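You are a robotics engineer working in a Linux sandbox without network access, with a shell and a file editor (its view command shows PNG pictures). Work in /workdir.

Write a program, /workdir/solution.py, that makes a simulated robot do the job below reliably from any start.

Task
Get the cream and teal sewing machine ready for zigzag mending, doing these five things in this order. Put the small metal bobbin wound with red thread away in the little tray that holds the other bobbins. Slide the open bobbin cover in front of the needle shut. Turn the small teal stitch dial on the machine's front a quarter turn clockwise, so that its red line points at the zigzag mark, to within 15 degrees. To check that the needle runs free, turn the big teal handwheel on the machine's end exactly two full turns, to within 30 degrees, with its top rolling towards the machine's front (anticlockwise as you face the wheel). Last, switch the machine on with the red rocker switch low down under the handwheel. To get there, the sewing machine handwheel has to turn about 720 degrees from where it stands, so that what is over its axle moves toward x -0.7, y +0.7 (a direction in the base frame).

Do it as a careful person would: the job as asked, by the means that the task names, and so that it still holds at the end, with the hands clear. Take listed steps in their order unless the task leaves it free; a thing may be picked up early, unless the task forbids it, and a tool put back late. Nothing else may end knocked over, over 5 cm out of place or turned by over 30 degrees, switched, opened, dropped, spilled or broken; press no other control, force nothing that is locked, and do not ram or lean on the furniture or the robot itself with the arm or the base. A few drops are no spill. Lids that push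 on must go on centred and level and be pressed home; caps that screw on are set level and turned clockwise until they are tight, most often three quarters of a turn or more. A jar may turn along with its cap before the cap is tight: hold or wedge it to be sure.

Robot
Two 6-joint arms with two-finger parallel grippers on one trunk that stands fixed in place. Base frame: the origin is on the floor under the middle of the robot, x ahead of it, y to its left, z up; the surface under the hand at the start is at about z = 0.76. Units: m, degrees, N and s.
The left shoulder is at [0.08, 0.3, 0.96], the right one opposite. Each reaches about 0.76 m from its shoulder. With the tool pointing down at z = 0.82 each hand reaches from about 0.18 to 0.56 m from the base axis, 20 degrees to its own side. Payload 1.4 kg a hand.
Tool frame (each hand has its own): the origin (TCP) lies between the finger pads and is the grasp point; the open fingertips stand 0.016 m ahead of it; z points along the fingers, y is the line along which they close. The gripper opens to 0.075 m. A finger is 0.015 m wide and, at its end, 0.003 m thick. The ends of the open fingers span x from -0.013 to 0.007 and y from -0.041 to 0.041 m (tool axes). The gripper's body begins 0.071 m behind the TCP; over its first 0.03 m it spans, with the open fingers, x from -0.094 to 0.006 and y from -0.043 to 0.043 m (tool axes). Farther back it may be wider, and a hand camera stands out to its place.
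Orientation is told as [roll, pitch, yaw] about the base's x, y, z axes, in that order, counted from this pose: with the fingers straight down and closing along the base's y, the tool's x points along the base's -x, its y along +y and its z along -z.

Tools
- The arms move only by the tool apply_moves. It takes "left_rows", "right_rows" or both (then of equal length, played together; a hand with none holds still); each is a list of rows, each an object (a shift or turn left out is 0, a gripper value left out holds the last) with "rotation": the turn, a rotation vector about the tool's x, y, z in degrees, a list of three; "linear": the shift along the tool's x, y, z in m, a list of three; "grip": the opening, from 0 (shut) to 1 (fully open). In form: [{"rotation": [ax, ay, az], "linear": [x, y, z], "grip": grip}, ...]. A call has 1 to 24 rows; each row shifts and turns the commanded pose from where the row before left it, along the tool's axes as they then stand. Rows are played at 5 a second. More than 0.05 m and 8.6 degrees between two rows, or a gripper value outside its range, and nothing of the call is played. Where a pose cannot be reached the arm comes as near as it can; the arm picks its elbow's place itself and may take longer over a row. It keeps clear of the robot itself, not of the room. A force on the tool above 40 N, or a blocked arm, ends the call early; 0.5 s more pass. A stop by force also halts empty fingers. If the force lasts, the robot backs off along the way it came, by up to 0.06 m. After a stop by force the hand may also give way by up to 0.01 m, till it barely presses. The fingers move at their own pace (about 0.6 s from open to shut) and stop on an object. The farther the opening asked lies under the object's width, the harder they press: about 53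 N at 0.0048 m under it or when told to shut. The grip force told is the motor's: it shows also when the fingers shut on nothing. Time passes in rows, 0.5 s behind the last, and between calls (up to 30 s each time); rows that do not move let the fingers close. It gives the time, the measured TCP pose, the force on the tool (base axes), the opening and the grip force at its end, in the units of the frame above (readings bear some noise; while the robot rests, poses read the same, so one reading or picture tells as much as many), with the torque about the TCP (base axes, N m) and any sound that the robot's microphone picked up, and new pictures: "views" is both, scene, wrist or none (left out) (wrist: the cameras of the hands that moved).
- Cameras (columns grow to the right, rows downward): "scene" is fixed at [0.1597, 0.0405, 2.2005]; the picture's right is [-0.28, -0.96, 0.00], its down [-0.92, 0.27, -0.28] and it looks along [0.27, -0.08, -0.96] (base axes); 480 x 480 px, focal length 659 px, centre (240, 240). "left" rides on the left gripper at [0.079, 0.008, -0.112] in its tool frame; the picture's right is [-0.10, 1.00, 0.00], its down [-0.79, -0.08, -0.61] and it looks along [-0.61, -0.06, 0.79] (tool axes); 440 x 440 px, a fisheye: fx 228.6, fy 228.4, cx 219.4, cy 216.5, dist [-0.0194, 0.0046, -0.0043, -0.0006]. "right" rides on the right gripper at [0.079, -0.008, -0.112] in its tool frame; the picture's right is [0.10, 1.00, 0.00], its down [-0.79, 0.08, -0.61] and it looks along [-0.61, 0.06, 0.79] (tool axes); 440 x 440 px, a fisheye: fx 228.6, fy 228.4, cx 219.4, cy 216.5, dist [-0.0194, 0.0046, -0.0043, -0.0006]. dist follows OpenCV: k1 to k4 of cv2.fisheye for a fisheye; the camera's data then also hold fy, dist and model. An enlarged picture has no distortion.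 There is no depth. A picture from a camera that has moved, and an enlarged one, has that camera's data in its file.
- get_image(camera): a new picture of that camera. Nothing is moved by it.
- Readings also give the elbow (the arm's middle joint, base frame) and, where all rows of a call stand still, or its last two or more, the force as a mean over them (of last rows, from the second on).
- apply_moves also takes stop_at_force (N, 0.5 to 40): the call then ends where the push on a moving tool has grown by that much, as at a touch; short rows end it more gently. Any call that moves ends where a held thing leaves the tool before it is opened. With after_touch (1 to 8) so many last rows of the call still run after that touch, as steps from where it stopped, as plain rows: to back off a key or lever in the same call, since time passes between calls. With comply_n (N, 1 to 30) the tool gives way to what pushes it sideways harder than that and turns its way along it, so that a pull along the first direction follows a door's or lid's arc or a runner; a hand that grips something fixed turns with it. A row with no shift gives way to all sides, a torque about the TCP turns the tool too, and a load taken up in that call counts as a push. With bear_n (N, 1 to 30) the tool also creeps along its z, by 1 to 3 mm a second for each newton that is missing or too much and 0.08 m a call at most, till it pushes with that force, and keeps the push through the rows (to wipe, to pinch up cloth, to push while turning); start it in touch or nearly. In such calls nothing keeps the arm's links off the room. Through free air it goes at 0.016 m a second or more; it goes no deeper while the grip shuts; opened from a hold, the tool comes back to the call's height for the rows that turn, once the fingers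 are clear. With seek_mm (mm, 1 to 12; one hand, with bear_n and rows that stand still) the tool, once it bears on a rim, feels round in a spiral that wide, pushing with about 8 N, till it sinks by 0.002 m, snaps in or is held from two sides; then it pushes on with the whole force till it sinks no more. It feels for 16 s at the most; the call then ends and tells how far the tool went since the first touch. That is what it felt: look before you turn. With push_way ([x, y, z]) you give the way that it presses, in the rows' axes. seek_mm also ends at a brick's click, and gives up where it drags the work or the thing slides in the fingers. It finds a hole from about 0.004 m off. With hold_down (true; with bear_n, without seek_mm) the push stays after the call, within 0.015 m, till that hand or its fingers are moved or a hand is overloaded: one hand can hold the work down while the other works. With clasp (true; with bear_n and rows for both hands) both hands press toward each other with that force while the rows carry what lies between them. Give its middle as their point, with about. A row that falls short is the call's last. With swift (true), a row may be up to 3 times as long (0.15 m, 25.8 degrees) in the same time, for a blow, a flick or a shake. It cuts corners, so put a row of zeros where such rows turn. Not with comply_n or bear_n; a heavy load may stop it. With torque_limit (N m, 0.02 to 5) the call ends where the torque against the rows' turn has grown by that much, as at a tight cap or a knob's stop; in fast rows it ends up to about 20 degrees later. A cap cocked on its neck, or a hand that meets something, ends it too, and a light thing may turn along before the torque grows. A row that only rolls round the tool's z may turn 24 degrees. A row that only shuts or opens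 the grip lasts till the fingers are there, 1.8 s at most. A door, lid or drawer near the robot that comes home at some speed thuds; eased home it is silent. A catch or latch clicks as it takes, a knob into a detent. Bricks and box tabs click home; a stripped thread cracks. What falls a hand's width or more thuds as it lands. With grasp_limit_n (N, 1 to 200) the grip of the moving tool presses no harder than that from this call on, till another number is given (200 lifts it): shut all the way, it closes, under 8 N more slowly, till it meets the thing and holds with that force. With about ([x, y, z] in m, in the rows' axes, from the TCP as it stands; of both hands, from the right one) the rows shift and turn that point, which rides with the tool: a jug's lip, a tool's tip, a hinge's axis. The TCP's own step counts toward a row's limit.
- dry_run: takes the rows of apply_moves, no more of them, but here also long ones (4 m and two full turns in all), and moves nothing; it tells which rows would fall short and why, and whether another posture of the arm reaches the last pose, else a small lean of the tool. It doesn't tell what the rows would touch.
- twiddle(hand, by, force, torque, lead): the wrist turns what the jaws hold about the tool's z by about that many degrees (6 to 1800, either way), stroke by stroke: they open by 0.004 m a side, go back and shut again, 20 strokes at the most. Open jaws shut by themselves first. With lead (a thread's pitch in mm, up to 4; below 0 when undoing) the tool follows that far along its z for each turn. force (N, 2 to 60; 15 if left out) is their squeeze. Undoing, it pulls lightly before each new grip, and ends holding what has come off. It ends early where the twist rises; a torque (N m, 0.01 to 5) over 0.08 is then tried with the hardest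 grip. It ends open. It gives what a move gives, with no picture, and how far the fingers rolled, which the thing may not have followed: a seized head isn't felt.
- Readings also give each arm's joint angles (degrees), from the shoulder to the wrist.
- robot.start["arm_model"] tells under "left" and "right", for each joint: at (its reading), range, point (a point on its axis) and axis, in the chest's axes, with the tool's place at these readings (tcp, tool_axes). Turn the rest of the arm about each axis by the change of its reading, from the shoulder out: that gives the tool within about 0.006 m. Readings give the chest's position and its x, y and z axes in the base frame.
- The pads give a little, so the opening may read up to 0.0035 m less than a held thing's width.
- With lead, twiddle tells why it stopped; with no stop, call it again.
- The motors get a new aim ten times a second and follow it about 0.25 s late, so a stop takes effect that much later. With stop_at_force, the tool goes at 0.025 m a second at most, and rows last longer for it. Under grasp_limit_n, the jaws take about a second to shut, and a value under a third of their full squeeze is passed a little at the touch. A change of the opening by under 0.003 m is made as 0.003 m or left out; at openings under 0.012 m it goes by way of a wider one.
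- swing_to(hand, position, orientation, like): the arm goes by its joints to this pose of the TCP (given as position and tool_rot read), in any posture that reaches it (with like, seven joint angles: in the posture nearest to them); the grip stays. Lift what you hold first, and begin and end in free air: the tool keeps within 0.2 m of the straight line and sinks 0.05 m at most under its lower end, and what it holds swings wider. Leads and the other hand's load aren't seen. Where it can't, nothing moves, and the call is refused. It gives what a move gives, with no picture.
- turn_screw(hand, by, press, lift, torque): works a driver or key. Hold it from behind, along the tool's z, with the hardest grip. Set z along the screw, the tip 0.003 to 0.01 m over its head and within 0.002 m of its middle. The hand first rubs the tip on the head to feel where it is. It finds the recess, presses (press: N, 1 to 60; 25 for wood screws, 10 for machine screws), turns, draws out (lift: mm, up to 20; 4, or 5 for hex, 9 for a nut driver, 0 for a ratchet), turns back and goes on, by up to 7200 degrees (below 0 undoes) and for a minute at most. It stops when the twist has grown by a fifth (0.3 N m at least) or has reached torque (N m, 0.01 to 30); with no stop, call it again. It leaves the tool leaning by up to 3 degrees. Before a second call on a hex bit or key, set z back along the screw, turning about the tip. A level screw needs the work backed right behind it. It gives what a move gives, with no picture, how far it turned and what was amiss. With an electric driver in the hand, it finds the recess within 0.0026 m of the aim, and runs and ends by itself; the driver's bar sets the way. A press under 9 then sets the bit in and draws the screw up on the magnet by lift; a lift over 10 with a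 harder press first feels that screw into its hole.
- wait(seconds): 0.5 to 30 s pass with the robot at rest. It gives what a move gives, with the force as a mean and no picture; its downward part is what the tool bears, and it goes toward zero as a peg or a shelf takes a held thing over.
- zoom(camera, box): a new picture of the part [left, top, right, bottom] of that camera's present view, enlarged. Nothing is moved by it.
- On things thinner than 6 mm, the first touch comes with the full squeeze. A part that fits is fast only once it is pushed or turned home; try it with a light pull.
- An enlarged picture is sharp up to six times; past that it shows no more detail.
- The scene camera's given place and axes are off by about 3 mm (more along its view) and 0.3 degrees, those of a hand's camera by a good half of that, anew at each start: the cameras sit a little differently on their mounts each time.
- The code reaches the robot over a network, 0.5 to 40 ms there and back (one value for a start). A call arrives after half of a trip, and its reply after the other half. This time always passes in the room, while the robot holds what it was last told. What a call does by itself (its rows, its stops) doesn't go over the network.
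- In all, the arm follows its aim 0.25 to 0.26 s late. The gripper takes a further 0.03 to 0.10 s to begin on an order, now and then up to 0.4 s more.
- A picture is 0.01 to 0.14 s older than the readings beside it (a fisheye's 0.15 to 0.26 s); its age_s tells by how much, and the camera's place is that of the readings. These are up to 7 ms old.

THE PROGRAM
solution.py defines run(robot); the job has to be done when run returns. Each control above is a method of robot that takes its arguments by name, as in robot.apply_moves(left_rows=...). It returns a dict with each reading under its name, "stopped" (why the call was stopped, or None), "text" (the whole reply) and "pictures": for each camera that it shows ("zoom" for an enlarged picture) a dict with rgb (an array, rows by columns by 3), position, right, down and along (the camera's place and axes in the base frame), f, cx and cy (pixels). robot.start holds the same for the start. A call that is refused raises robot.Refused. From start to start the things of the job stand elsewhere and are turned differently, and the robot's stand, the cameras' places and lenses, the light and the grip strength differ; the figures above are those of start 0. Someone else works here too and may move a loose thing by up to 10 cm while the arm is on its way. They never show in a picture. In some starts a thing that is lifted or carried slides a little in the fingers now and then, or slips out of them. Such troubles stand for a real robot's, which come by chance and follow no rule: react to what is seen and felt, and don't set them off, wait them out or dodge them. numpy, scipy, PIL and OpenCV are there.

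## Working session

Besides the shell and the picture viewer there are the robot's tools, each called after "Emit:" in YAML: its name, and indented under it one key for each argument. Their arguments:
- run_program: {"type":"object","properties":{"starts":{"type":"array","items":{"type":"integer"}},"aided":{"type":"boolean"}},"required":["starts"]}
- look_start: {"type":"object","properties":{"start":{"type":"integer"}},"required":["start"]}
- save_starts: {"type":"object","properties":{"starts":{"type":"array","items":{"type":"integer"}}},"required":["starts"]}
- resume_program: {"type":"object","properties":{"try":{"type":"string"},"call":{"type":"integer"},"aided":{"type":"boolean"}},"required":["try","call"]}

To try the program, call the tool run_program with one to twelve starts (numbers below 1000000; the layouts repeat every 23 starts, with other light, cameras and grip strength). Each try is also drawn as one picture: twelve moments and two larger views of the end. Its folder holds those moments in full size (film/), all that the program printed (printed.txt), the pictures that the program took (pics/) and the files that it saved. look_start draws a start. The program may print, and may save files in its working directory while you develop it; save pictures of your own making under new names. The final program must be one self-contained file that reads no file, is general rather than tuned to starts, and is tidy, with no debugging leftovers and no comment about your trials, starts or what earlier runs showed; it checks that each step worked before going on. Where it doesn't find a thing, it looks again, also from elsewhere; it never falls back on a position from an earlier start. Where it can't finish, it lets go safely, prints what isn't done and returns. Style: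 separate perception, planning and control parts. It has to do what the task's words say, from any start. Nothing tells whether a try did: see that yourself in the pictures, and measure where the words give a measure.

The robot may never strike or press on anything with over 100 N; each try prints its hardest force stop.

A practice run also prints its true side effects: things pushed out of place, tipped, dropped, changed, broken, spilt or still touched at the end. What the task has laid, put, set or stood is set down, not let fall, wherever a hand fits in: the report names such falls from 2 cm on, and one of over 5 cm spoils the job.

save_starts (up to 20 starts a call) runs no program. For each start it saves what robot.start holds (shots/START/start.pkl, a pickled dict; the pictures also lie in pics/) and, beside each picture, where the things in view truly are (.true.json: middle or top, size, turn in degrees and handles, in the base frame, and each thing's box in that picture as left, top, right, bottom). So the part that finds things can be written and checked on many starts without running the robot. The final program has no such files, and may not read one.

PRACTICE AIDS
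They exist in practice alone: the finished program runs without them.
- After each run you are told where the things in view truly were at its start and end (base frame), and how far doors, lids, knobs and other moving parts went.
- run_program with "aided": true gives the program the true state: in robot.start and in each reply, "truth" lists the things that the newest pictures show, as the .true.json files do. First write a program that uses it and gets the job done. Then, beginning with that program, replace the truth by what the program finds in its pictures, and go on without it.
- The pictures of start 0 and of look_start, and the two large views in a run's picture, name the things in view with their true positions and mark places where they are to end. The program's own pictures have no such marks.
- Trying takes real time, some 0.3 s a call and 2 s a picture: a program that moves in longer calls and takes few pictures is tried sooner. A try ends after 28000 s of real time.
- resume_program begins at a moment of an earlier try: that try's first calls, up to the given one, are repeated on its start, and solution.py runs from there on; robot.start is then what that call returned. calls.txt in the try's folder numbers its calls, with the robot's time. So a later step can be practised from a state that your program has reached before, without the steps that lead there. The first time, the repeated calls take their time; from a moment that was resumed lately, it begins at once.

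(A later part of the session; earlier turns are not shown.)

```bash
cd /workdir && cat src/d_planning.py
```

```text
# --------------------------------------------------------------------------------------
# Planning
# --------------------------------------------------------------------------------------

JOINT_LOW = vec(-148, -88, 16, -88, 2, -118)
JOINT_HIGH = vec(173, 118, 175, 88, 178, 118)
LEVEL_TOOL = np.array([Z * -1, Y, X]).T
TIP = vec(0, 0, 0.016)
FULL_GAP = 0.075
STAND_OFF = 0.04
OVERRUN = 0.012  # how far a push may go past where its end is believed to be
CAMERA, SIGHT_LINE = vec(0.079, 0, -0.112), unit((-0.31, 0, 0.95))
CAMERA_BALL = (0.088, 0, -0.125, 0.022)

# Boxes to keep out of, in the machine frame.
OBSTACLES = {
    **MACHINE_BOXES,
    "desk": ((-0.47, -0.9, 0.0), (0.3, 1.0, DESK)),
    "small things": ((-0.47, -0.05, DESK), (-0.09, 0.7, DESK + 0.017)),
    "wall": ((0.17, -1.0, 0.0), (0.6, 1.2, 2.0)),
    "spools": ((-0.29, -0.3, DESK), (-0.21, -0.05, 0.814)),
    "pin cushion": ((-0.21, -0.3, DESK), (-0.02, -0.16, 0.803)),
    "clothes": ((-0.025, -0.4, DESK), (0.2, -0.088, 0.847)),
    "far end": ((-0.14, 0.44, DESK), (0.2, 0.7, 0.87)),
}


def aimed(azimuth, dip, roll=0.0):
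    """Tool axes with the fingers pointing to an azimuth and dipped below the level."""
    return rot(Z * azimuth) @ rot(Y * dip) @ LEVEL_TOOL @ rot(Z * roll)


def line(start, end, step=0.01, turn=3.0):
    """Poses on the straight way from one pose to another, without the first."""
    twist = start.twist_to(end)
    count = max(1, math.ceil(max(norm(twist[:3]) / step, norm(twist[3:]) / turn)))
    return [start.nudged(twist * k / count) for k in range(1, count + 1)]


def joint_line(start, end, step=4.0, least=1):
    count = max(least, math.ceil(np.abs(end - start).max() / step))
    return [start + (end - start) * k / count for k in range(1, count + 1)]


def joint_margin(q):
    """Degrees left to the nearest end of a joint's range."""
    return float(min((q - JOINT_LOW).min(), (JOINT_HIGH - q).min()))


class Chain:
    """The kinematics of one arm in the base frame; `sign` is 1 on the right, -1 on the left."""
    SHOULDER, UPPER, FORE, LINK = 0.02, 0.264, vec(0.245, 0, 0.06), 0.074
    HAND = vec(0.044, 0, 0.1663)

    def __init__(self, sign):
        self.sign, self.root = sign, vec(0.06, -0.3 * sign, 0.96)

    def links(self, q):
        """The elbow's and both wrist joints' places, and the tool's pose."""
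        R = rot(Z * self.sign * q[0])
        place, places = self.root + R @ X * self.SHOULDER, []
        for turn, link in zip(q[1:4] - (90, 0, 0), (X * self.UPPER, self.FORE, X * self.LINK)):
            R = R @ rot(Y * turn)
            place = place + R @ link
            places.append(place)
        R = R @ rot(Z * self.sign * (90 - q[4])) @ rot(X * self.sign * q[5]) @ LEVEL_TOOL
        return places, Pose(place + R @ self.HAND, R)

    def pose(self, q):
        return self.links(q)[1]

    def joints(self, pose):
        """The joint angles, elbow up, that give a pose; beyond the reach, a straight elbow."""
        wrist = pose(-self.HAND) - self.root
        heading = math.degrees(math.atan2(wrist[1], wrist[0]))
        R = rot(Z * -heading) @ pose.R @ LEVEL_TOOL.T
        pitch, yaw = math.atan2(-R[2, 0], R[0, 0]), math.asin(np.clip(R[1, 0], -1, 1))
        roll = math.atan2(-R[1, 2], R[1, 1])
        out = math.hypot(*wrist[:2]) - self.SHOULDER - self.LINK * math.cos(pitch)
        up = wrist[2] + self.LINK * math.sin(pitch)
        fore = norm(self.FORE)
        cosine = (out ** 2 + up ** 2 - self.UPPER ** 2 - fore ** 2) / (2 * self.UPPER * fore)
        cosine = np.clip(cosine, -1, 1)
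        bend = math.acos(cosine)
        rise = math.atan2(up, out) + math.atan2(fore * math.sin(bend), self.UPPER + fore * cosine)
        elbow = bend + math.atan2(self.FORE[2], self.FORE[0])
        rise, elbow, pitch, yaw, roll = np.degrees([rise, elbow, pitch, yaw, roll])
        return vec(self.sign * heading, 90 - rise, elbow, wrap(pitch + rise - elbow),
                   90 - self.sign * yaw, self.sign * roll)

    def jacobian(self, q):
        """The tool's twist for a degree of each joint."""
        here = self.pose(q)
        return np.array([here.twist_to(self.pose(q + 0.01 * e)) for e in np.eye(6)]).T / 0.01


def hand_balls(gap, tips):
    """Balls (x, y, z, radius) that cover the hand, with or without its fingertips."""
    half = gap / 2
    balls = [CAMERA_BALL, (0.045, 0, -0.14, 0.015), (-0.044, 0, -0.125, 0.037)]
    for side in (-1, 1):
        balls += [(x, side * 0.038, z, 0.005) for x in (-0.09, -0.044, 0.002)
                  for z in (-0.07, -0.1)]
        balls += [(x, side * (half + 0.008), z, 0.008) for x, z in
                  ((-0.084, -0.056), (-0.06, -0.04), (-0.04, -0.025), (0, -0.03), (0, -0.055))]
        if tips:
            balls += [(x, side * (half + 0.001), z, 0.002) for x, z in
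                      ((-0.005, 0.014), (0.005, 0.014), (-0.021, 0.0), (0.005, -0.008))]
    return np.array(balls)


class ArmModel:
    """An arm among the obstacles. Its poses are true ones in the machine frame.

    `station` is the machine's pose in the base frame, and `error` the twist from the hand's
    pose as read to its true one.
    """

    def __init__(self, sign):
        self.chain, self.station, self.error = Chain(sign), Pose(), np.zeros(6)

    def true_pose(self, read):
        return (self.station.inverse @ read).nudged(self.error)

    def pose(self, q):
        return self.true_pose(self.chain.pose(q))

    def joints(self, pose):
        return self.chain.joints(self.station @ pose.nudged(-self.error))

    def clearance(self, q, gap=FULL_GAP, tips=True, but=None):
        boxes = np.array([box for name, box in OBSTACLES.items() if name != but])
        (elbow, outer, wrist), tool = self.chain.links(q)
        balls = hand_balls(gap, tips)
        arm = [elbow + (outer - elbow) * share for share in (0, 0.25, 0.5, 0.75, 1)] + [wrist]
        centres = np.vstack([self.true_pose(tool)(balls[:, :3]), self.station.inverse(arm)])
        distances = box_distance(centres[:, None], boxes[:, 0], boxes[:, 1]).min(axis=1)
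        return float(np.min(distances - np.r_[balls[:, 3], [0.04] * len(arm)]))

    def strain(self, poses, space, **hand):
        """What it costs to work near the joints' ends or nearer than `space` to anything."""
        postures = [self.joints(pose) for pose in poses]
        margin = min(map(joint_margin, postures))
        if margin < 4:
            return np.inf
        least = min(self.clearance(q, **hand) for q in postures)
        if least < 0.2 * space:
            return np.inf
        elbow = min(q[2] for q in postures) - JOINT_LOW[2]
        return 60 * (max(0, 1 - margin / 15) ** 2 + max(0, 1 - elbow / 40) ** 2
                     + 2 * max(0, 1 - least / space) ** 2)

    def path(self, start, goal, gap, margin=0.035):
        """Postures from one to another, by a detour if the direct way comes near anything."""
        def detours(q):
            tool = self.pose(q)
            shifts = (0.06 * Z, -0.06 * tool.R @ Z, 0.12 * Z - 0.06 * tool.R @ Z,
                      0.08 * Z - 0.12 * X, 0.2 * Z - 0.1 * X)
            options = [self.joints(tool.shifted(shift)) for shift in shifts]
            return [[]] + [[option] for option in options if joint_margin(option) > 2]

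        def length(stops):
            return np.abs(np.diff(stops, axis=0)).max(axis=1).sum()

        ends = [(self.pose(q)(TIP), self.clearance(q, gap)) for q in (start, goal)]

        def shortfall(q):
            """How far the clearance falls under the margin, or what the ends leave of it."""
            tip = self.pose(q)(TIP)
            needed = min(margin, *(free + 0.25 * norm(tip - end) for end, free in ends))
            return needed - self.clearance(q, gap)

        routes = [[start, *up, *down, goal] for up in detours(start) for down in detours(goal)]
        best = (0.4 * margin, None)
        for stops in sorted(routes, key=length):
            path = sum((joint_line(a, b) for a, b in zip(stops, stops[1:])), [])
            worst = max(map(shortfall, path))
            if worst < 0.004:
                return path
            best = min(best, (worst, path), key=lambda option: option[0])
        return best[1]


def ranked(options, cost):
    """The options of finite cost, the cheapest first."""
    costs = [cost(option) for option in options]
    return [options[k] for k in np.argsort(costs) if np.isfinite(costs[k])]


def distinct(poses, apart, most=4):
    """The first poses that are turned well apart from each other."""
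    kept = []
    for pose in poses:
        if len(kept) < most and all(norm(other.twist_to(pose)[3:]) > apart for other in kept):
            kept.append(pose)
    return kept


def angle_between(a, b):
    return math.degrees(math.acos(np.clip(unit(a) @ unit(b), -1, 1)))


def viewpoints(arm, joints, focus, facing, distance=0.2):
    """Hand poses from which the camera sees a point from about one side, the best first."""
    def cost(pose):
        slant = angle_between(-facing, pose.R @ SIGHT_LINE)
        way = np.abs(arm.joints(pose) - joints).max()
        return np.inf if slant > 55 else slant + 0.1 * way + arm.strain([pose], 0.05)

    turns = itertools.product(range(-60, 91, 15), range(-15, 91, 15), range(-90, 91, 45))
    views = [Pose(focus - R @ (CAMERA + distance * SIGHT_LINE), R)
             for R in itertools.starmap(aimed, turns)]
    return distinct(ranked(views, cost), 28)


def push_approach(pose, way):
    """The poses that lead up to a push: where to look from, and where the run-up begins."""
    return pose.shifted(0.03 * Z - STAND_OFF * way), pose.shifted(-0.022 * way)


class Push(Pose):
    """The tool pose with a fingertip before a point, and its leading corner level with it.

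    Of two corners that are about equally far ahead, the lower one counts as leading. The shut
    hand pushes with both fingers; the open one reaches a little farther with its lower finger.
    """

    def __init__(self, point, R, way, gap):
        self.gap, self.fingertip = gap, TIP - Y * np.sign(R[2, 1]) * 0.52 * gap
        corner = R @ X * 0.006 * np.clip(5 * (way - 0.3 * Z) @ R @ X, -1, 1)
        super().__init__(point - R @ self.fingertip - way * (way @ corner) - Z * corner[2], R)


def pushes(arm, point, way, travel, but=None, leeway=0.0, gaps=(0.0,)):
    """Ways to push at a point, or `leeway` beside it if that is easier; the best first."""
    def cost(push):
        slant, aside = angle_between(way, push.R @ Z), abs(across @ (push(push.fingertip) - point))
        if slant > 66 or push.gap and abs(push.R[2, 1]) < 0.8:
            return np.inf
        stages = [*push_approach(push, way), push, push.shifted(way * travel)]
        return (slant ** 2 / 100 + 500 * aside + 40 * push.gap
                + arm.strain(stages, 0.025, gap=push.gap, tips=False, but=but))

    heading, across = round(math.degrees(math.atan2(way[1], way[0]))), np.cross(Z, way)
    turns = itertools.product(range(heading - 65, heading + 66, 5), range(0, 51, 5),
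                              range(-105, 106, 15))
    options = [Push(point + across * shift, R, way, gap) for R in itertools.starmap(aimed, turns)
               for shift in {-leeway, 0.0, leeway} for gap in gaps]
    return distinct(ranked(options, cost), 15)


def pinch_at(foot, R):
    """The tool pose that has a small thing between the pads, the fingertips just off its floor."""
    lowest = min((R @ (TIP + X * x))[2] for x in (-0.006, 0.006))
    return Pose(vec(*(foot - R @ Z * 0.01)[:2], foot[2] + 0.002 - lowest), R)


def pinching_axes(arm, foot, goal, tray, gap):
    """Tool axes for carrying the bobbin upright from its foot to a goal, the best first."""
    tips = [TIP + (x, side * (gap / 2 + 0.004), 0) for x in (-0.01, 0.008) for side in (-1, 1)]

    def cost(pose):
        stages = [pinch_at(place + Z * up, pose.R) for place in (foot, goal) for up in (0, 0.06)]
        beyond = np.abs(tray.inverse(stages[0](tips)))[:, :2] - TRAY_HALF
        cameras = tray.inverse([stage(CAMERA_BALL[:3]) for stage in stages])
        headroom = box_distance(cameras, (*-TRAY_HALF, 0), (*TRAY_HALF, DESK + 0.017)).min()
        cramped = (max(0, 1 - beyond.max(axis=1).min() / 0.008)
                   + 2 * max(0, 1 - (headroom - CAMERA_BALL[3]) / 0.015))
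        return (0.5 * angle_between(pose.R @ Z, -Z) + 40 * cramped
                + arm.strain(stages, 0.025, gap=gap, tips=False, but="small things"))

    turns = itertools.product(range(-120, 151, 10), range(40, 91, 5))
    poses = ranked([Pose(R=R) for R in itertools.starmap(aimed, turns)], cost)
    return [pose.R for pose in distinct(poses, 15)]


@dataclass(eq=False)
class KnobGrip:
    """A pinch across a knob, and the angles between which it can turn.

    The fingers are tilted off the knob's axis, and their tips end `bite` beyond it.
    """
    knob: Knob
    tilt: float
    bite: float
    first: float = 0.0
    last: float = 0.0

    def pose(self, angle, off=0.0):
        """The hand's pose at an angle, drawn off the knob by some way along its axis."""
        inward, pad = self.knob.inward, TIP - (0.002, 0, self.bite)
        R = np.array([-Z, np.cross(Z, inward), inward]).T @ rot(Y * -self.tilt)
        ahead = max(inward @ R @ (TIP + X * x - pad) for x in (-0.006, 0.006))
        centre = self.knob.face + inward * (self.knob.height - 0.005 - ahead - off)
        return self.turned(Pose(centre - R @ pad, R), angle)

    def turned(self, pose, angle):
        return pose.turned_about(self.knob.face, self.knob.axis * angle)


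def knob_grips(arm, knob, wanted=100):
    """Ways to pinch a knob with their costs; long strokes and a square, deep hold cost least."""
    options, angles = [], np.arange(-200, 201, 5)
    for tilt, (bite, risk) in itertools.product(range(-30, 71, 10), ((0.012, 0), (0.005, 12))):
        grip = KnobGrip(knob, tilt, bite)
        costs = [arm.strain([grip.pose(angle), grip.pose(angle, STAND_OFF)], 0.02,
                            tips=False, but=knob.name) for angle in angles]
        for first, last in itertools.combinations(range(len(angles)), 2):
            span, worst = angles[last] - angles[first], max(costs[first:last + 1])
            if 20 <= span <= wanted and worst < 60:
                options.append((0.3 * abs(tilt) + risk + worst - span,
                                replace(grip, first=angles[first], last=angles[last])))
    best = {}
    for cost, grip in sorted(options, key=lambda option: option[0]):
        best.setdefault((grip.tilt, grip.bite), (cost, grip))
    return list(best.values())
```

```bash
cd /workdir && cat src/e_control.py
```

```text
# --------------------------------------------------------------------------------------
# Control
# --------------------------------------------------------------------------------------

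FINGERS_DOWN = np.diag([-1.0, 1.0, -1.0])
JOINT_LAG = vec(0.15, 0.6, 0.45, 0.4, 0.18, 0.28)  # degrees by which friction holds joints back
JOINT_STIFFNESS = vec(80, 80, 80, 15, 15, 15)  # N m for a radian
LINK_GIVE = 0.1  # the links' give, which the readings don't show, as a share of the joints'
MOST_PUSH = 30.0
STRETCHED = 30.0  # the elbow angle under which the hand can no longer be kept on a line
LOST = (0.01,) * 3 + (3.5,) * 3  # how far the hand may be from its reading before a sighting


class Trouble(Exception):
    """A step can't go on as planned."""


class NoWay(Trouble):
    """An arm can't get to a pose, and hasn't moved."""


class Stopped(Trouble):
    """The robot ended a move early."""


class Rig:
    """The robot and its latest readings."""

    def __init__(self, robot):
        self.robot, self.reading, self.clicks = robot, robot.start, 0
        self.gains = {name: colour_gains(data) for name, data in robot.start["pictures"].items()}
        self.arms = [Arm(self, "left", -1), Arm(self, "right", 1)]

    def call(self, control, **arguments):
        try:
            return getattr(self.robot, control)(**arguments)
        except self.robot.Refused as refusal:
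            raise Trouble(f"the robot refused {control}: {refusal}") from refusal

    def move(self, control, **arguments):
        self.reading = self.call(control, **arguments)
        self.clicks += "click" in str(self.reading.get("heard"))
        return self.reading["stopped"]

    def arms_by(self, point):
        """The arms, the one nearer to a point first."""
        return sorted(self.arms, key=lambda arm: norm(arm.chain.root - arm.model.station(point)))

    def make_way_for(self, arm):
        for other in self.arms:
            if other is not arm:
                other.park()

    def picture(self, camera, carrier=None, box=None):
        if box is None:
            data, grain = self.call("get_image", camera=camera)["pictures"][camera], 1.0
        else:
            data, grain = self.call("zoom", camera=camera, box=box)["pictures"]["zoom"], 1.5
        return Picture(data, self.gains[camera], carrier, grain)


class Arm:
    """One arm with its hand and camera. Poses are true ones in the machine frame."""

    def __init__(self, rig, name, sign):
        self.rig, self.name, self.model = rig, name, ArmModel(sign)
        self.chain, self.aim = self.model.chain, self.joints
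        self.rest = self.chain.joints(Pose((0.3, -0.38 * sign, 1.04), aimed(0, 60)))
        self.sighted, self.view = None, []
        self.lens = Picture(rig.reading["pictures"][name], carrier=self.reported)
        self.mount_error = mount_error(self.lens, self.gap)

    def read(self, what):
        return self.rig.reading[f"{self.name}_{what}"]

    @property
    def reported(self):
        turn = Rotation.from_euler("xyz", self.read("tool_rot"), degrees=True).as_matrix()
        return Pose(self.read("position"), turn @ FINGERS_DOWN)

    @property
    def joints(self):
        return np.delete(np.array(self.read("joint angles"), float), 2)

    @property
    def gap(self):
        return self.read("finger_gap")

    @property
    def pose(self):
        return self.model.true_pose(self.reported)

    @property
    def tip(self):
        return self.pose(TIP)

    def posture(self, pose, within=0.015):
        """The joint readings at which the hand has this pose."""
        q = np.clip(self.model.joints(pose), JOINT_LOW + 1, JOINT_HIGH - 1)
        if norm(self.model.pose(q).p - pose.p) > within:
            raise NoWay(f"the {self.name} arm doesn't reach that far")
        return q

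    def play(self, aims, grip=None, rest=1, **options):
        """Commands joint angles, a row each."""
        rows, poses = [], [self.chain.pose(q) for q in [self.aim, *aims]]
        for start, end in zip(poses, poses[1:]):
            steps = [start] + line(start, end, 0.045, 8.0)
            for step in (a.inverse @ b for a, b in zip(steps, steps[1:])):
                rows.append({"linear": step.p.tolist(), "rotation": rotvec(step.R).tolist()})
        rows += [{"linear": [0, 0, 0]} for _ in range(rest)]
        if grip is not None:
            rows[0]["grip"] = float(np.clip(grip / FULL_GAP, 0, 1))
        for k in range(0, len(rows), 24):
            options[f"{self.name}_rows"] = rows[k:k + 24]
            reason = self.rig.move("apply_moves", **options)
            if reason:
                self.aim = self.joints
                raise Stopped(reason)
        self.aim = [self.aim, *aims][-1]

    def follow(self, path, grip=None):
        """Runs through postures, each joint's command leading by what its friction takes."""
        aims, last = [], self.joints
        lead = np.clip(self.aim - last, -JOINT_LAG, JOINT_LAG)
        for q in path:
            lead = np.clip(lead + 5 * (q - last), -JOINT_LAG, JOINT_LAG)
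            aims.append(q + lead)
            last = q
        self.play(aims, grip)

    def trace(self, poses):
        self.follow([self.posture(pose) for pose in poses])

    def ease(self, aim):
        """Changes the command slowly enough for the arm not to swing."""
        self.play(joint_line(self.aim, aim, 0.8, least=3))

    def settle(self, pose, tolerance=0.0012, tries=4):
        """Takes up what the joints still lack of a pose."""
        target = self.posture(pose)
        for _ in range(tries):
            if norm(self.tip - pose(TIP)) < tolerance:
                break
            lack, lead = target - self.joints, self.aim - self.joints
            way = np.sign(lack)
            aim = target + way * np.clip(way * lead, 0.7 * JOINT_LAG, 3 * JOINT_LAG + 1)
            self.ease(np.where(np.abs(lack) > 0.07, aim, self.aim))

    def step_to(self, pose):
        """Shifts each joint's command by what the joint lacks of a pose nearby."""
        self.ease(self.aim + self.posture(pose) - self.joints)

    def creep(self, pose):
        """Moves along a line in short steps, each making up for what the last one lacked."""
        for stage in line(self.pose, pose, 0.012):
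            self.step_to(stage)
            debug('  C', ((self.tip - stage(TIP)) * 1e3).round(1), self.joints[2].round())

    def glide(self, pose, step=0.01, tolerance=0.0012):
        """Moves the hand along a straight line through free air."""
        self.trace(line(self.pose, pose, step))
        self.settle(pose, tolerance)

    def travel(self, pose, gap=None):
        """Moves the hand to a pose, round whatever is in the way, and sets the gap as it leaves."""
        path = self.model.path(self.joints, self.posture(pose, 0.04),
                               self.gap if gap is None else gap)
        if path is None:
            raise NoWay(f"no free way for the {self.name} arm")
        self.follow(path, gap)
        slack = 2 * JOINT_LAG + 0.5
        self.aim = np.clip(self.aim, self.joints - slack, self.joints + slack)

    def park(self):
        if np.abs(self.joints - self.rest).max() > 10:
            self.travel(self.model.pose(self.rest))

    def grip(self, gap, **options):
        with contextlib.suppress(Stopped):
            self.play([], gap, **options)

    def look(self, focus, half=75):
        """Comes to rest, then takes the camera's whole view and an enlarged one round a point."""
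        self.rig.move("wait", seconds=0.8)
        boxes = None, self.lens.box_round(self.pose, focus, half)
        self.view = [self.rig.picture(self.name, self.reported, box) for box in boxes]
        for picture in self.view:
            picture.mount = self.mount_error @ picture.mount
            picture.hide_hand(self.gap)
        return self.view

    @property
    def carrier(self):
        """The hand as believed, the less surely the farther it went since it last sighted."""
        way = np.inf if self.sighted is None else np.abs(self.joints - self.sighted).max()
        return Thing([], self.pose, tuple(np.multiply(LOST, min(1.0, 0.2 + way / 80))))

    def learn(self, fit):
        """Takes the hand's true pose from a fit."""
        read = self.model.station.inverse @ self.reported
        self.model.error = read.twist_to(fit.pose(fit.carrier))
        self.sighted = self.joints

    def sight(self, focus, names=(), things=(), half=75):
        """Looks at the machine and corrects the hand's pose; None if the parts aren't found."""
        fit = Fit(self.look(focus, half), self.carrier, [make_machine(), *things])
        doubt = min(1.0, max(body.slack[0] for body in fit.bodies) / LOST[0])
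        fit.search(round(30 * doubt) + 4)
        debug('  V', names, fit.sees(*names), fit.support(), round(doubt, 2), fit.state.round(1))
        if not fit.sees(*names):
            return None
        self.learn(fit)
        return fit

    def tour(self, focus, facing, distance=0.2, gap=None):
        """Yields at one viewpoint after another, leaving out those that it can't get to."""
        for pose in viewpoints(self.model, self.joints, focus, facing, distance):
            with contextlib.suppress(NoWay):
                self.travel(pose, gap)
                yield pose

    def inspect(self, focus, facing, measure, what):
        """Looks from one place after another until a measurement comes of it."""
        for _ in self.tour(focus, facing):
            result = measure()
            if result is not None:
                return result
        raise Trouble(f"can't make out {what}")

    def find_bearings(self):
        """Makes the first sighting from where much of the machine is in view."""
        if self.sighted is None:
            focus = vec(-0.06, np.clip(self.pose.p[1], 0.06, 0.3), 0.9)
            self.inspect(focus, unit((-1, 0, 0.5)), lambda: self.sight(focus, ["head", "dial"]),
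                         "the machine")

    def line_up(self, pose, focus, names, things=()):
        """Gets close to a pose by sight, looking again after any larger correction."""
        for _ in range(3):
            if not self.sight(focus, names, things):
                raise Trouble(f"lost sight of the {names[0]}")
            miss = norm(self.tip - pose(TIP))
            self.glide(pose, tolerance=0.004)
            if miss < 0.012:
                return
        raise Trouble(f"can't line up with the {names[0]}")

    def press(self, pose, fingertip, force, lead, pace):
        """Aims the joints past a pose so that a fingertip exerts a force; gives its true place."""
        q, force = self.posture(pose), self.model.station.R @ force
        jacobian = self.chain.jacobian(q)
        torques = (np.degrees(jacobian[:3].T @ force)
                   + jacobian[3:].T @ np.cross(self.chain.pose(q).R @ fingertip, force))
        bend = np.degrees(torques / JOINT_STIFFNESS)
        self.play(joint_line(self.aim, q + lead + (1 + LINK_GIVE) * bend, pace), rest=2)
        give = self.model.pose(q + LINK_GIVE * bend)(fingertip) - self.model.pose(q)(fingertip)
        return self.pose(fingertip) - give

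    def run_up(self, pose, way):
        """Nears a pose in steps, so that each joint's lead settles to what its friction takes."""
        self.trace([pose.shifted(way * (way @ (self.tip - pose(TIP)) + 0.003))])
        for along in np.linspace(way @ (self.tip - pose(TIP)), -0.003, 6)[1:]:
            self.step_to(pose.shifted(way * along))
            debug('  R', ((self.tip - pose(TIP)) * 1e3).round(1), (self.aim - self.joints).round(1))

    def slide_in(self, pose, way, depth):
        """Covers the last `depth` to a pose without forcing; tells whether it got there."""
        self.run_up(pose.shifted(-way * depth), way)
        lead = self.aim - self.joints
        self.play([self.posture(step) + lead for step in line(self.pose, pose, 0.004)])
        debug('  S', ((self.tip - pose(TIP)) * 1e3).round(1))
        return way @ (pose(TIP) - self.tip) < 0.007

    def push(self, push, way, travel, surplus):
        """Pushes along a way, harder while it sticks, up to a click or `surplus` N at its end."""
        force, sliding_force, lift, clicks, tip = 0.0, 0.0, 0.0, self.rig.clicks, push.fingertip
        self.run_up(push, way)
        gone, lead = way @ (self.pose(tip) - push(tip)), self.aim - self.joints
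        straightest = min(STRETCHED, self.joints[2] - 5)
        for _ in range(60):
            before, step = gone, 0.004 if 0 < gone < travel - 0.01 else 0.002
            target, pace = push.shifted(way * (gone + step) + Z * lift), 0.3 + 0.025 * force
            offset = self.press(target, tip, way * force, lead, pace) - push(tip)
            gone, lift = way @ offset, np.clip(lift - 0.6 * offset[2], -0.008, 0.008)
            debug('  N', round(force,1), ((self.pose(tip) - push(tip)) * 1e3).round(1), round(gone * 1e3, 1), self.joints[2])
            stuck, limit = np.clip(1 - (gone - before) / step, -1, 1), MOST_PUSH
            if stuck < 0.5:
                sliding_force = force
            if gone > 0.7 * travel:
                limit = min(limit, 1.25 * sliding_force + surplus)
            if (self.rig.clicks > clicks or force >= limit or gone > travel + OVERRUN
                    or self.joints[2] < straightest):
                break
            force = np.clip(force + stuck * (1.2 + 0.025 * force ** 2), 0.0, limit)
        self.press(push.shifted(way * (gone - 0.008)), tip, way * 0.0, 0.0, 1.0)
```

```bash
cd /workdir && cat src/f_job.py
```

```text
# --------------------------------------------------------------------------------------
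# The job
# --------------------------------------------------------------------------------------

class Step:
    """A part of the job. `do` may be called again after trouble, and ends with its own check."""
    title = ""

    def __init__(self, rig):
        self.rig, self.arm = rig, None

    def use(self, arm):
        self.rig.make_way_for(arm)
        self.arm = arm

    def choose(self, point, plan, attempt):
        """One of the options that `plan` gives the nearest arm that has any, by turns."""
        for arm in self.rig.arms_by(point):
            options = plan(arm.model)
            if options:
                self.use(arm)
                return options[attempt % len(options)]
        raise Trouble("it is out of reach")


class PushStep(Step):
    """A step that pushes a part of the machine with the fingertips."""

    def __init__(self, rig):
        super().__init__(rig)
        self.way_out = None

    def poke(self, push, way, travel, surplus, name, things=()):
        arm, point = self.arm, push(push.fingertip)
        stand_off, start = push_approach(push, way)
        debug(' poke', push.gap, rotvec(push.R).round(), ((point - TAB_SHUT) * 1e3).round(1))
        arm.travel(stand_off, push.gap)
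        self.way_out = stand_off
        arm.line_up(stand_off, point, [name], things)
        arm.glide(start, tolerance=0.006)
        arm.line_up(start, point, [name], things)
        arm.push(push, way, travel, surplus)
        arm.trace(line(arm.pose, start))
        self.let_go()

    def let_go(self):
        if self.way_out:
            self.arm.trace(line(self.arm.pose, self.way_out))
            self.way_out = None


class StowBobbin(Step):
    """Finds the bobbin and a free place in the tray, and carries it there low over the desk."""
    title = "put the red bobbin in the tray"
    SEARCH = [(-0.22, 0.28), (-0.2, 0.12), (-0.22, 0.45), (-0.34, 0.28), (-0.34, 0.1), (-0.2, 0.0)]
    GAP, HOVER, CARRY = 0.035, 0.05, DESK + 0.037

    def __init__(self, rig):
        super().__init__(rig)
        self.tray = self.foot = self.taken_at = None
        self.disturbed = False

    def find_bobbin(self, near, within):
        """The bobbin's foot in the arm's latest view, or None."""
        foot = locate_bobbin(self.arm.view, self.arm.pose, near, within, self.disturbed)  # DEBUG
        debug(' bobbin', foot if foot is None else (foot * 1e3).round(1), (self.arm.model.error[:3] * 1e3).round(1), self.arm.model.error[3:].round(1))
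        return foot  # DEBUG
        return locate_bobbin(self.arm.view, self.arm.pose, near, within, self.disturbed)

    def search(self):
        """Looks over the desk, from place to place, until it has seen the tray and the bobbin."""
        tray = foot = None
        places = [vec(x, y, DESK) for x, y in self.SEARCH]
        for focus in places if self.foot is None else [self.foot] + places:
            self.use(self.rig.arms_by(focus)[0])
            arm = self.arm
            arm.find_bearings()
            for _ in itertools.islice(arm.tour(focus, unit((-0.5, 0, 1)), 0.22, FULL_GAP), 2):
                arm.sight(focus, half=100)
                tray = tray or locate_tray(arm.view, arm.pose)
                foot = self.find_bobbin(focus, 0.3) if foot is None else foot
                if tray and foot is not None:
                    self.tray, self.foot = tray, foot
                    return
        raise Trouble("can't find the bobbin" if tray else "can't find the tray")

    def stowed(self):
        return np.all(np.abs(self.tray.inverse(self.foot)[:2]) < TRAY_INNER_HALF - 0.004)

    def sight_tray(self, focus, slack, half=75):
        tray = make_tray(self.tray, slack)
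        fit = self.arm.sight(focus, ["tray"], [tray], half)
        if fit:
            self.tray = fit.pose(tray)
        return fit

    def measure_spot(self):
        if not self.sight_tray(self.tray(Z * TRAY_FLOOR), 0.004, 100):
            return None
        spot, room = free_spot(self.arm.view[-1], self.arm.pose, self.tray)
        debug(' spot', (spot * 1e3).round(1), round(room * 1e3, 1), (self.tray.p * 1e3).round(1))
        return spot if room > BOBBIN_RADIUS + 0.003 else None

    def close_in(self, R, offset, tolerance):
        """Brings the fingers by sight to some offset from the bobbin."""
        arm = self.arm
        arm.glide(pinch_at(self.foot + offset, R))
        for _ in range(4):
            arm.sight(self.foot, things=[make_tray(self.tray, 0.0015)], half=60)
            foot = self.find_bobbin(self.foot, 0.035)
            if foot is None:
                raise Trouble("the bobbin is no longer where it was")
            self.foot, pose = foot, pinch_at(foot + offset, R)
            miss = norm(arm.tip - pose(TIP))
            arm.glide(pose)
            if miss < tolerance:
                return
        raise Trouble("can't line up with the bobbin")

    def pick(self, R):
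        """Comes down by sight, the last bit along the fingers so as not to land on the rim."""
        arm = self.arm
        arm.travel(pinch_at(self.foot + Z * self.HOVER, R), self.GAP)
        self.close_in(R, Z * self.HOVER, 0.015)
        self.close_in(R, R @ Z / R[2, 2] * 0.012, 0.005)
        self.disturbed = True
        arm.glide(pinch_at(self.foot, R), 0.005)
        arm.grip(0, grasp_limit_n=25)
        debug(' gap', arm.gap, ((arm.tip - pinch_at(self.foot, R)(TIP)) * 1e3).round(1))
        self.check_hold()
        self.taken_at = arm.pose

    def holds(self):
        return 0.007 < self.arm.gap < 2 * BOBBIN_RADIUS + 0.004

    def check_hold(self):
        if not self.holds():
            raise Trouble("the bobbin isn't between the fingers")

    def holding_at(self, foot):
        return self.taken_at.shifted(foot - self.foot)

    def carry_over(self, place):
        """Lifts the bobbin just clear of the tray and what is in it, and takes it over a place."""
        arm, above = self.arm, self.holding_at(vec(*place[:2], self.CARRY))
        lack = above.p[2] - arm.pose.p[2]
        if lack > 0.006:
            arm.glide(arm.pose.shifted(Z * lack), 0.005, 0.003)
        arm.creep(above)
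        self.check_hold()

    def place(self, spot):
        arm = self.arm
        for _ in range(3):
            self.carry_over(self.tray(spot))
            if not any(self.sight_tray(self.tray(spot), slack) for slack in (0.0015, 0.008)):
                raise Trouble("the tray is no longer where it was")
            down = self.holding_at(self.tray(spot))
            debug(' over', ((arm.tip - down(TIP)) * 1e3).round(1), arm.gap)
            if norm((arm.tip - down(TIP))[:2]) < 0.004:
                break
        arm.glide(down.shifted(Z * 0.012), 0.005)
        arm.glide(down.shifted(Z * 0.002), 0.003)
        arm.trace(line(arm.pose, down.shifted(Z * -0.001), 0.002))
        debug(' down', ((arm.tip - down(TIP)) * 1e3).round(1), arm.gap)
        if arm.pose.p[2] > down.p[2] + 0.007:
            raise Trouble("the bobbin doesn't get down to the tray's floor")
        self.foot = self.tray(spot)
        self.release()

    def release(self):
        arm, self.taken_at = self.arm, None
        arm.grip(max(arm.gap + 0.007, 2 * BOBBIN_RADIUS + 0.005), rest=3)
        arm.trace(line(arm.pose, arm.pose.shifted(Z * self.HOVER), 0.006))

    def do(self, attempt):
        if self.taken_at:
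            self.let_go()
        self.search()
        if self.stowed():
            return
        spot = self.arm.inspect(self.tray(Z * TRAY_FLOOR), Z, self.measure_spot,
                                "a free place in the tray")
        R = self.choose(self.foot, lambda model: pinching_axes(
            model, self.foot, self.tray(spot), self.tray, self.GAP), attempt // 2)
        self.arm.find_bearings()
        self.pick(R)
        self.place(spot)
        self.search()
        if not self.stowed():
            raise Trouble("the bobbin isn't in the tray")

    def let_go(self):
        """Sets the bobbin back where it was taken from, if it is still held, and opens."""
        arm = self.arm
        if self.taken_at:
            arm.grip(0, rest=5)
        if self.taken_at and self.holds():
            self.carry_over(self.foot)
            arm.glide(self.taken_at, 0.004, 0.002)
        if arm:
            self.release()


class ShutCover(PushStep):
    """Pushes the cover home by its tab, and measures by sight how far it is still open."""
    title = "slide the bobbin cover shut"
    SHUT = 0.002

    def measure(self):
        cover = make_cover(COVER_TRAVEL / 2, COVER_TRAVEL / 2)
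        fit = self.arm.sight(TAB_SHUT - X * COVER_TRAVEL / 3, ["tab"], [cover], 85)
        debug(' cover', fit and round(-fit.pose(cover).p[0] * 1e3, 1), fit and fit.support("plate"))
        return -fit.pose(cover).p[0] if fit and fit.sees("plate") else None

    def opening(self):
        return self.arm.inspect(TAB_SHUT, unit((-1, 0, 1.2)), self.measure, "the cover")

    def do(self, attempt):
        self.use(self.rig.arms_by(TAB_SHUT)[0])
        opening = self.opening()
        if opening < self.SHUT:
            return
        point = TAB_SHUT - X * opening
        push = self.choose(point, lambda model: pushes(
            model, point, X, opening + OVERRUN, "cover", leeway=0.011, gaps=(0.0, FULL_GAP)),
            attempt // 2)
        self.poke(push, X, opening, 4 + 4 * attempt, "tab", [make_cover(opening, 0.001)])
        if self.opening() > self.SHUT:
            raise Trouble("the cover isn't quite shut")


class TurnKnob(Step):
    """Turns a knob in strokes, and keeps count of its angle by the mark on its face."""
    BATCH = 240.0

    def __init__(self, rig, title, knob, goal, tolerance, from_top):
        super().__init__(rig)
        self.title, self.knob, self.goal, self.tolerance = title, knob, goal, tolerance
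        self.grip, self.mark = None, 0.0 if from_top else None
        self.turned = self.uncounted = 0.0

    def read_mark(self):
        fit = self.arm.sight(self.knob.face, [self.knob.name])
        return fit and mark_angle(fit.pictures[-1], self.arm.pose, self.knob)

    def count(self):
        mark = self.arm.inspect(self.knob.face, -self.knob.inward, self.read_mark,
                                f"the mark on the {self.knob.name}")
        if self.mark is not None:
            self.turned += self.uncounted / 2 + wrap(mark - self.mark - self.uncounted / 2)
        debug('count', round(self.turned, 1), round(self.uncounted, 1), self.rig.reading['clock'])
        self.mark, self.uncounted = mark, 0.0

    def take_hold(self, angle):
        """Slides the open fingers over the knob, anew if one catches on its edge, and shuts."""
        arm, knob = self.arm, self.knob
        hold, stand_off = self.grip.pose(angle), self.grip.pose(angle, STAND_OFF)
        arm.travel(stand_off, FULL_GAP)
        for _ in range(4):
            arm.line_up(stand_off, knob.face, [knob.name])
            if arm.slide_in(hold, knob.inward, knob.height - 0.005):
                break
            arm.trace(line(arm.pose, stand_off))
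        else:
            raise Trouble(f"the fingers catch on the {knob.name}")
        arm.settle(hold, 0.002)
        before = arm.tip  # DEBUG
        arm.grip(0, grasp_limit_n=25)
        debug(' hold', arm.gap, ((before - hold(TIP)) * 1e3).round(1), ((arm.tip - before) * 1e3).round(1))
        if abs(arm.gap - knob.width) > 0.005:
            raise Trouble(f"the fingers missed the {knob.name}")

    def stroke(self, size):
        """Turns in short steps, each from where the knob holds the hand, with no joint hurried."""
        arm, first, steps = self.arm, self.arm.pose, math.ceil(abs(size) / 16)
        self.uncounted += size
        for k in range(1, steps + 1):
            step = size * k / steps - first.twist_to(arm.pose)[3:] @ self.knob.axis
            sweep = np.abs(arm.posture(self.grip.turned(arm.pose, step)) - arm.joints).max()
            angles = np.linspace(0, step, max(3, math.ceil(sweep / 3)) + 1)[1:]
            arm.trace([self.grip.turned(arm.pose, angle) for angle in angles])

    def turn(self, lack):
        """Turns by what is lacking if one stroke does that, or else by a countable part of it."""
        grip, span = self.grip, self.grip.last - self.grip.first
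        by = lack if abs(lack) <= span else min(0.85 * lack, self.BATCH)
        strokes = math.ceil(abs(by) / span)
        size = by / strokes
        for _ in range(strokes):
            self.take_hold((grip.first + grip.last - size) / 2)
            self.stroke(size)
            self.let_go()

    def choose_grip(self, attempt):
        options = [(cost, arm, grip) for arm in self.rig.arms
                   for cost, grip in knob_grips(arm.model, self.knob)]
        if not options:
            raise Trouble(f"the {self.knob.name} is out of reach")
        options.sort(key=lambda option: option[0])
        _, arm, self.grip = options[attempt // 2 % len(options)]
        debug(arm.name, self.grip.bite, self.grip.tilt, self.grip.first, self.grip.last)
        self.use(arm)

    def do(self, attempt):
        self.choose_grip(attempt)
        self.count()
        for _ in range(8):
            lack = self.goal - self.turned
            if abs(lack) < self.tolerance:
                return
            self.choose_grip(attempt)
            self.arm.find_bearings()
            self.turn(lack)
            self.count()
        raise Trouble(f"the {self.knob.name} doesn't follow the hand")

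    def let_go(self):
        """Opens, and leaves the knob along its axis so as not to drag it round."""
        arm = self.arm
        if arm:
            arm.grip(FULL_GAP)
            if norm(arm.tip - self.knob.face) < STAND_OFF:
                arm.trace(line(arm.pose, arm.pose.shifted(-self.knob.inward * STAND_OFF)))


class SwitchOn(PushStep):
    """Presses the top of the rocker, and checks that the display lights up."""
    title = "switch the machine on"

    def measure(self):
        arm = self.arm
        fit = arm.sight(np.mean(DISPLAY, axis=0), ["dial"], half=50)
        return fit and display_lit(fit.pictures[-1], arm.pose)

    def is_on(self):
        return self.arm.inspect(np.mean(DISPLAY, axis=0), -X, self.measure, "the display")

    def do(self, attempt):
        push = self.choose(SWITCH_TOP, lambda model: pushes(model, SWITCH_TOP, Y, 0.004),
                           attempt // 2)
        if attempt and self.is_on():
            return
        self.poke(push, Y, 0.002, MOST_PUSH, "switch")
        if not self.is_on():
            raise Trouble("the display stays dark")


def find_machine(rig):
    """The machine's pose, from the first view that shows it well enough."""
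    def views():
        yield Picture(rig.robot.start["pictures"]["scene"], rig.gains["scene"])
        for arm in rig.arms:
            lookout = Pose(arm.chain.root + (0.2, -0.08 * arm.chain.sign, 0.35), aimed(0, 65))
            arm.follow(joint_line(arm.joints, arm.chain.joints(lookout)))
        for camera in ("scene", "left", "right"):
            yield rig.picture(camera)

    for arm in rig.arms:
        arm.trace(line(arm.pose, arm.pose.shifted(0.08 * Z), 0.025))
    for picture in views():
        station = locate_machine([picture], guess_machine(picture))
        if station:
            return station
    raise Trouble("can't find the sewing machine")


def carry_out(step, attempts=8):
    """Tries a step until its check passes; gives the last trouble if it never does."""
    for attempt in range(attempts):
        try:
            step.do(attempt)
            debug('done', step.title, step.rig.reading['clock'])
            return None
        except Trouble as trouble:
            print(f"Trying to {step.title}: {trouble}.")
            last = trouble
        with contextlib.suppress(Trouble):
            step.let_go()
    return last


def run(robot):
    rig = Rig(robot)
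    steps = [StowBobbin(rig), ShutCover(rig),
             TurnKnob(rig, "set the dial to zigzag", DIAL, 90, 7, from_top=True),
             TurnKnob(rig, "turn the handwheel twice round", WHEEL, 720, 12, from_top=False),
             SwitchOn(rig)]
    try:
        station = find_machine(rig)
        for arm in rig.arms:
            arm.model.station = station
        while steps and not carry_out(steps[0]):
            steps.pop(0)
        for arm in rig.arms:
            arm.park()
    except Trouble as trouble:
        print(f"Stopped: {trouble}.")
    print("Not done: " + "; ".join(step.title for step in steps) + "." if steps else "All done.")
```

```bash
cd /workdir && cat dev/mk.sh dev/x7.py dev/x_rec.py dev/t_aim.py dev/t_err.py dev/t_reach.py dev/t_calls.py; ls runs | tail -20
```

```text
#!/bin/bash
# mk.sh experiment.py -> solution.py ; with no arguments: the final file, without debug lines
cd /workdir
if [ $# = 0 ]; then cat src/[a-z]_*.py | grep -v -E "^\s*debug\(|# DEBUG$" > solution.py
else (cat src/[a-z]_*.py; echo; echo "debug = print"; cat "$@") > solution.py; fi
python -c "import ast;ast.parse(open('solution.py').read())"

def _tinit(self,*a):
    import traceback
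    Exception.__init__(self,*a); debug('RAISED',a[0][:30],'>'.join(f.name for f in traceback.extract_stack()[-8:-1]))
Trouble.__init__=_tinit
def run(robot):
    rig=Rig(robot); station=find_machine(rig)
    for arm in rig.arms: arm.model.station=station
    carry_out(TurnKnob(rig,"wheel",WHEEL,720,12,False)); carry_out(SwitchOn(rig))
    for arm in rig.arms: arm.park()

import pickle
np.set_printoptions(precision=4, suppress=True, linewidth=160)
LOG=[]
def debug(*a): LOG.append(' '.join(map(str,a)))
_print=print
def print(*a,**k): debug(*a); _print(*a,**k)
class Recorder:
    def __init__(s,robot): s._r=robot; s.start=robot.start; s.Refused=robot.Refused; s.log=[]
    def __getattr__(s,name):
        def f(**k):
            r=getattr(s._r,name)(**k); s.log.append((name,k,r))
            if r.get('stopped'): print('STOP',len(s.log),r['stopped'])
            if name=='apply_moves' and r.get('heard'): debug('HEARD',len(s.log),r['heard'])
            return r
        return f
    def save(s):
        open('log.txt','w').write('\n'.join(LOG)+'\n')
        def small(r):
            r=dict(r); r['pictures']={n:{**p,'rgb':cv2.imencode('.png',np.asarray(p['rgb'],np.uint8))[1]} for n,p in r.get('pictures',{}).items()}; return r
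        pickle.dump([('start',{},small(s.start))]+[(n,k,small(r)) for n,k,r in s.log],open('rec.pkl','wb'))
main=run
def run(robot):
    import traceback
    rec=Recorder(robot)
    global debug
    debug=lambda *a: LOG.append('%4d '%len(rec.log)+' '.join(map(str,a)))
    try: main(rec)
    except Exception: print(traceback.format_exc()[-900:])
    finally: rec.save()
"t_aim.py run_dir lo:hi : aims against joints, by replay with the run's own solution"
import sys
src=open(sys.argv[1]+'/solution.py').read().split('\nimport pickle\n')[0]
exec(open('/workdir/dev/load.py').read().replace("for f in sorted","exec(src)\nfor f in [] and sorted"))
exec(open('/workdir/dev/replay.py').read().replace("exec(open('/workdir/dev/load.py').read())",""))
import io,contextlib,traceback
lo,hi=map(int,sys.argv[2].split(':'))
R=Replay(sys.argv[1]); R.log=R.log[:hi+1]; out=[]
_p=Arm.play
def play(self,aims,*a,**k):
    r=_p(self,aims,*a,**k)
    if R.k>lo:
        who=[f.name for f in traceback.extract_stack()][-4:-1]
        out.append(f"{R.k-1} {'>'.join(who)} q {self.joints.round(1)} lead {(self.aim-self.joints).round(1)} cmd-read {((self.model.station.R.T@(self.chain.pose(self.aim)(TIP)-self.reported(TIP)))*1e3).round(0)} tip {(self.tip*1e3).round(0)}")
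    return r
Arm.play=play
with contextlib.redirect_stdout(io.StringIO()):
    try: run(R)
    except End: pass
print('\n'.join(out))
"t_err.py run_dir lo:hi x y yaw : true minus read hand pose in the base frame at each sighting"
import sys
src=open(sys.argv[1]+'/solution.py').read().split('\nimport pickle\n')[0]
exec(open('/workdir/dev/load.py').read().replace("for f in sorted","exec(src)\nfor f in [] and sorted"))
exec(open('/workdir/dev/replay.py').read().replace("exec(open('/workdir/dev/load.py').read())",""))
import io,contextlib
lo,hi=map(int,sys.argv[2].split(':')); S=flat_pose(*map(float,sys.argv[3:6]))
R=Replay(sys.argv[1]); R.log=R.log[:hi+1]; out=[]; rows=[]
_l=Arm.learn
def learn(self,fit):
    _l(self,fit)
    if R.k>lo:
        true=S@self.pose; t=self.reported.twist_to(true); rad=unit(true(TIP)-self.chain.root)
        rows.append((self.name,self.joints,self.reported.p,self.reported.R,true.p,true.R))
        out.append(f"{R.k} {self.name} q {self.joints.round(0)} err {(t[:3]*1e3).round(1)} {t[3:].round(1)} radial {rad@(true(TIP)-self.reported(TIP))*1e3:.1f} dist {norm(true(TIP)-self.chain.root)*1e3:.0f}")
    globals()['ST']=self.model.station
Arm.learn=learn
with contextlib.redirect_stdout(io.StringIO()):
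    try: run(R)
    except End: pass
print('\n'.join(out)); print('station',ST.p,ST.yaw)
pickle.dump(rows,open(sys.argv[1]+'/sights.pkl','wb'))
"feasibility of each step against radial hand error"
exec(open('/workdir/dev/load.py').read())
np.set_printoptions(precision=1)
def model(sign,st,point,radial,turn=(0,0,0)):
    arm=ArmModel(sign); arm.station=flat_pose(*st); d=point-arm.station.inverse(arm.chain.root); d[2]=0
    arm.error=np.r_[unit(d)*radial,turn]; return arm
def ang(R):
    d=R@Z; az=np.degrees(np.arctan2(d[1],d[0])); dip=np.degrees(np.arcsin(-d[2])); return round(az),round(dip),round(rotvec(aimed(az,dip).T@R)[2])
what=sys.argv[1]
if what=='cover':
  for st in [(0.651,-0.156,-45),(0.58,-0.226,-45),(0.77,-0.05,0),(0.62,0,0)]:
    for radial in ((0.01,0,-0.012,-0.018,-0.024,-0.03) if st[0]==0.651 else (0,)):
        arm=model(-1,st,TAB_SHUT,radial); t=time.time(); p=TAB_SHUT-X*0.042
        o=pushes(arm,p,X,0.042+OVERRUN,'cover',0.011,(0.0,FULL_GAP))
        print(st,radial,'%.0fs'%(time.time()-t),[(ang(q.R),q.gap,round((q(q.fingertip)-p)[1]*1e3),round((q(q.fingertip)-p)[2]*1e3),round(arm.joints(q.shifted(X*0.042))[2])) for q in o[:3]])
if what=='switch':
  for st in [(0.77,-0.05,0),(0.72,0,0),(0.651,-0.156,-45)]:
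    for radial in ((0.01,0,-0.012,-0.018,-0.024,-0.03) if st[0]==0.77 else (0,)):
        arm=model(1,st,SWITCH_TOP,radial); o=pushes(arm,SWITCH_TOP,Y,0.004)
        print(st,radial,[(ang(q.R),round(angle_between(q.R@Z,Y)),round((q(TIP)-SWITCH_TOP)[2]*1e3,1),round(arm.joints(q)[2])) for q in o[:3]])
if what=='wheel':
  for st in [(0.77,-0.05,0),(0.72,0,0),(0.72,-0.1,0),(0.67,0.05,0)]:
    for radial in (0.01,0,-0.012,-0.024):
        arm=model(1,st,WHEEL.face,radial); t=time.time(); o=knob_grips(arm,WHEEL)
        print(st,radial,'%.0fs'%(time.time()-t),[(round(c),g.bite,g.tilt,int(g.first),int(g.last),round(min(arm.joints(g.pose(a))[2] for a in np.linspace(g.first,g.last,9)))) for c,g in o[:4]])
if what=='dial':
  for st in [(0.58,-0.226,-45),(0.651,-0.156,-45),(0.62,0,0),(0.72,-0.05,0),(0.67,0.05,0),(0.67,-0.15,0),(0.77,-0.05,0),(0.72,0,0),(0.72,-0.1,0),(0.67,-0.05,0)]:
    for knob in (DIAL,WHEEL):
        o=sorted([(round(c),s,g.bite,g.tilt,int(g.first),int(g.last)) for s in (-1,1) for c,g in knob_grips(model(s,st,knob.face,0),knob)])
        print(st,knob.name,o[:3])
import sys,pickle,numpy as np
np.set_printoptions(precision=1,suppress=True,linewidth=200)
rec=pickle.load(open(sys.argv[1]+'/rec.pkl','rb')); lo,hi=map(int,sys.argv[2].split(':')); h=sys.argv[3]
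for k in range(lo,hi+1):
    n,a,r=rec[k]
    if h+'_position' in r and n!='wait': print(k,n[:5],len(a.get(h+'_rows',[])),np.array(r[h+'_position'])*1e3,np.delete(r[h+'_joint angles'],2),'F',np.array(r[h+'_wrist_force']),round(r[h+'_finger_gap']*1e3,1),r.get('heard') or '')
027_start870
028_start2322
029_start2322
029_start31
029_start685
029_start870
030_start870
031_start19
031_start51
031_start57
031_start870
032_start19
032_start26
032_start42
032_start870
033_start32
033_start685
034_start32
035_start32
035_start35
```

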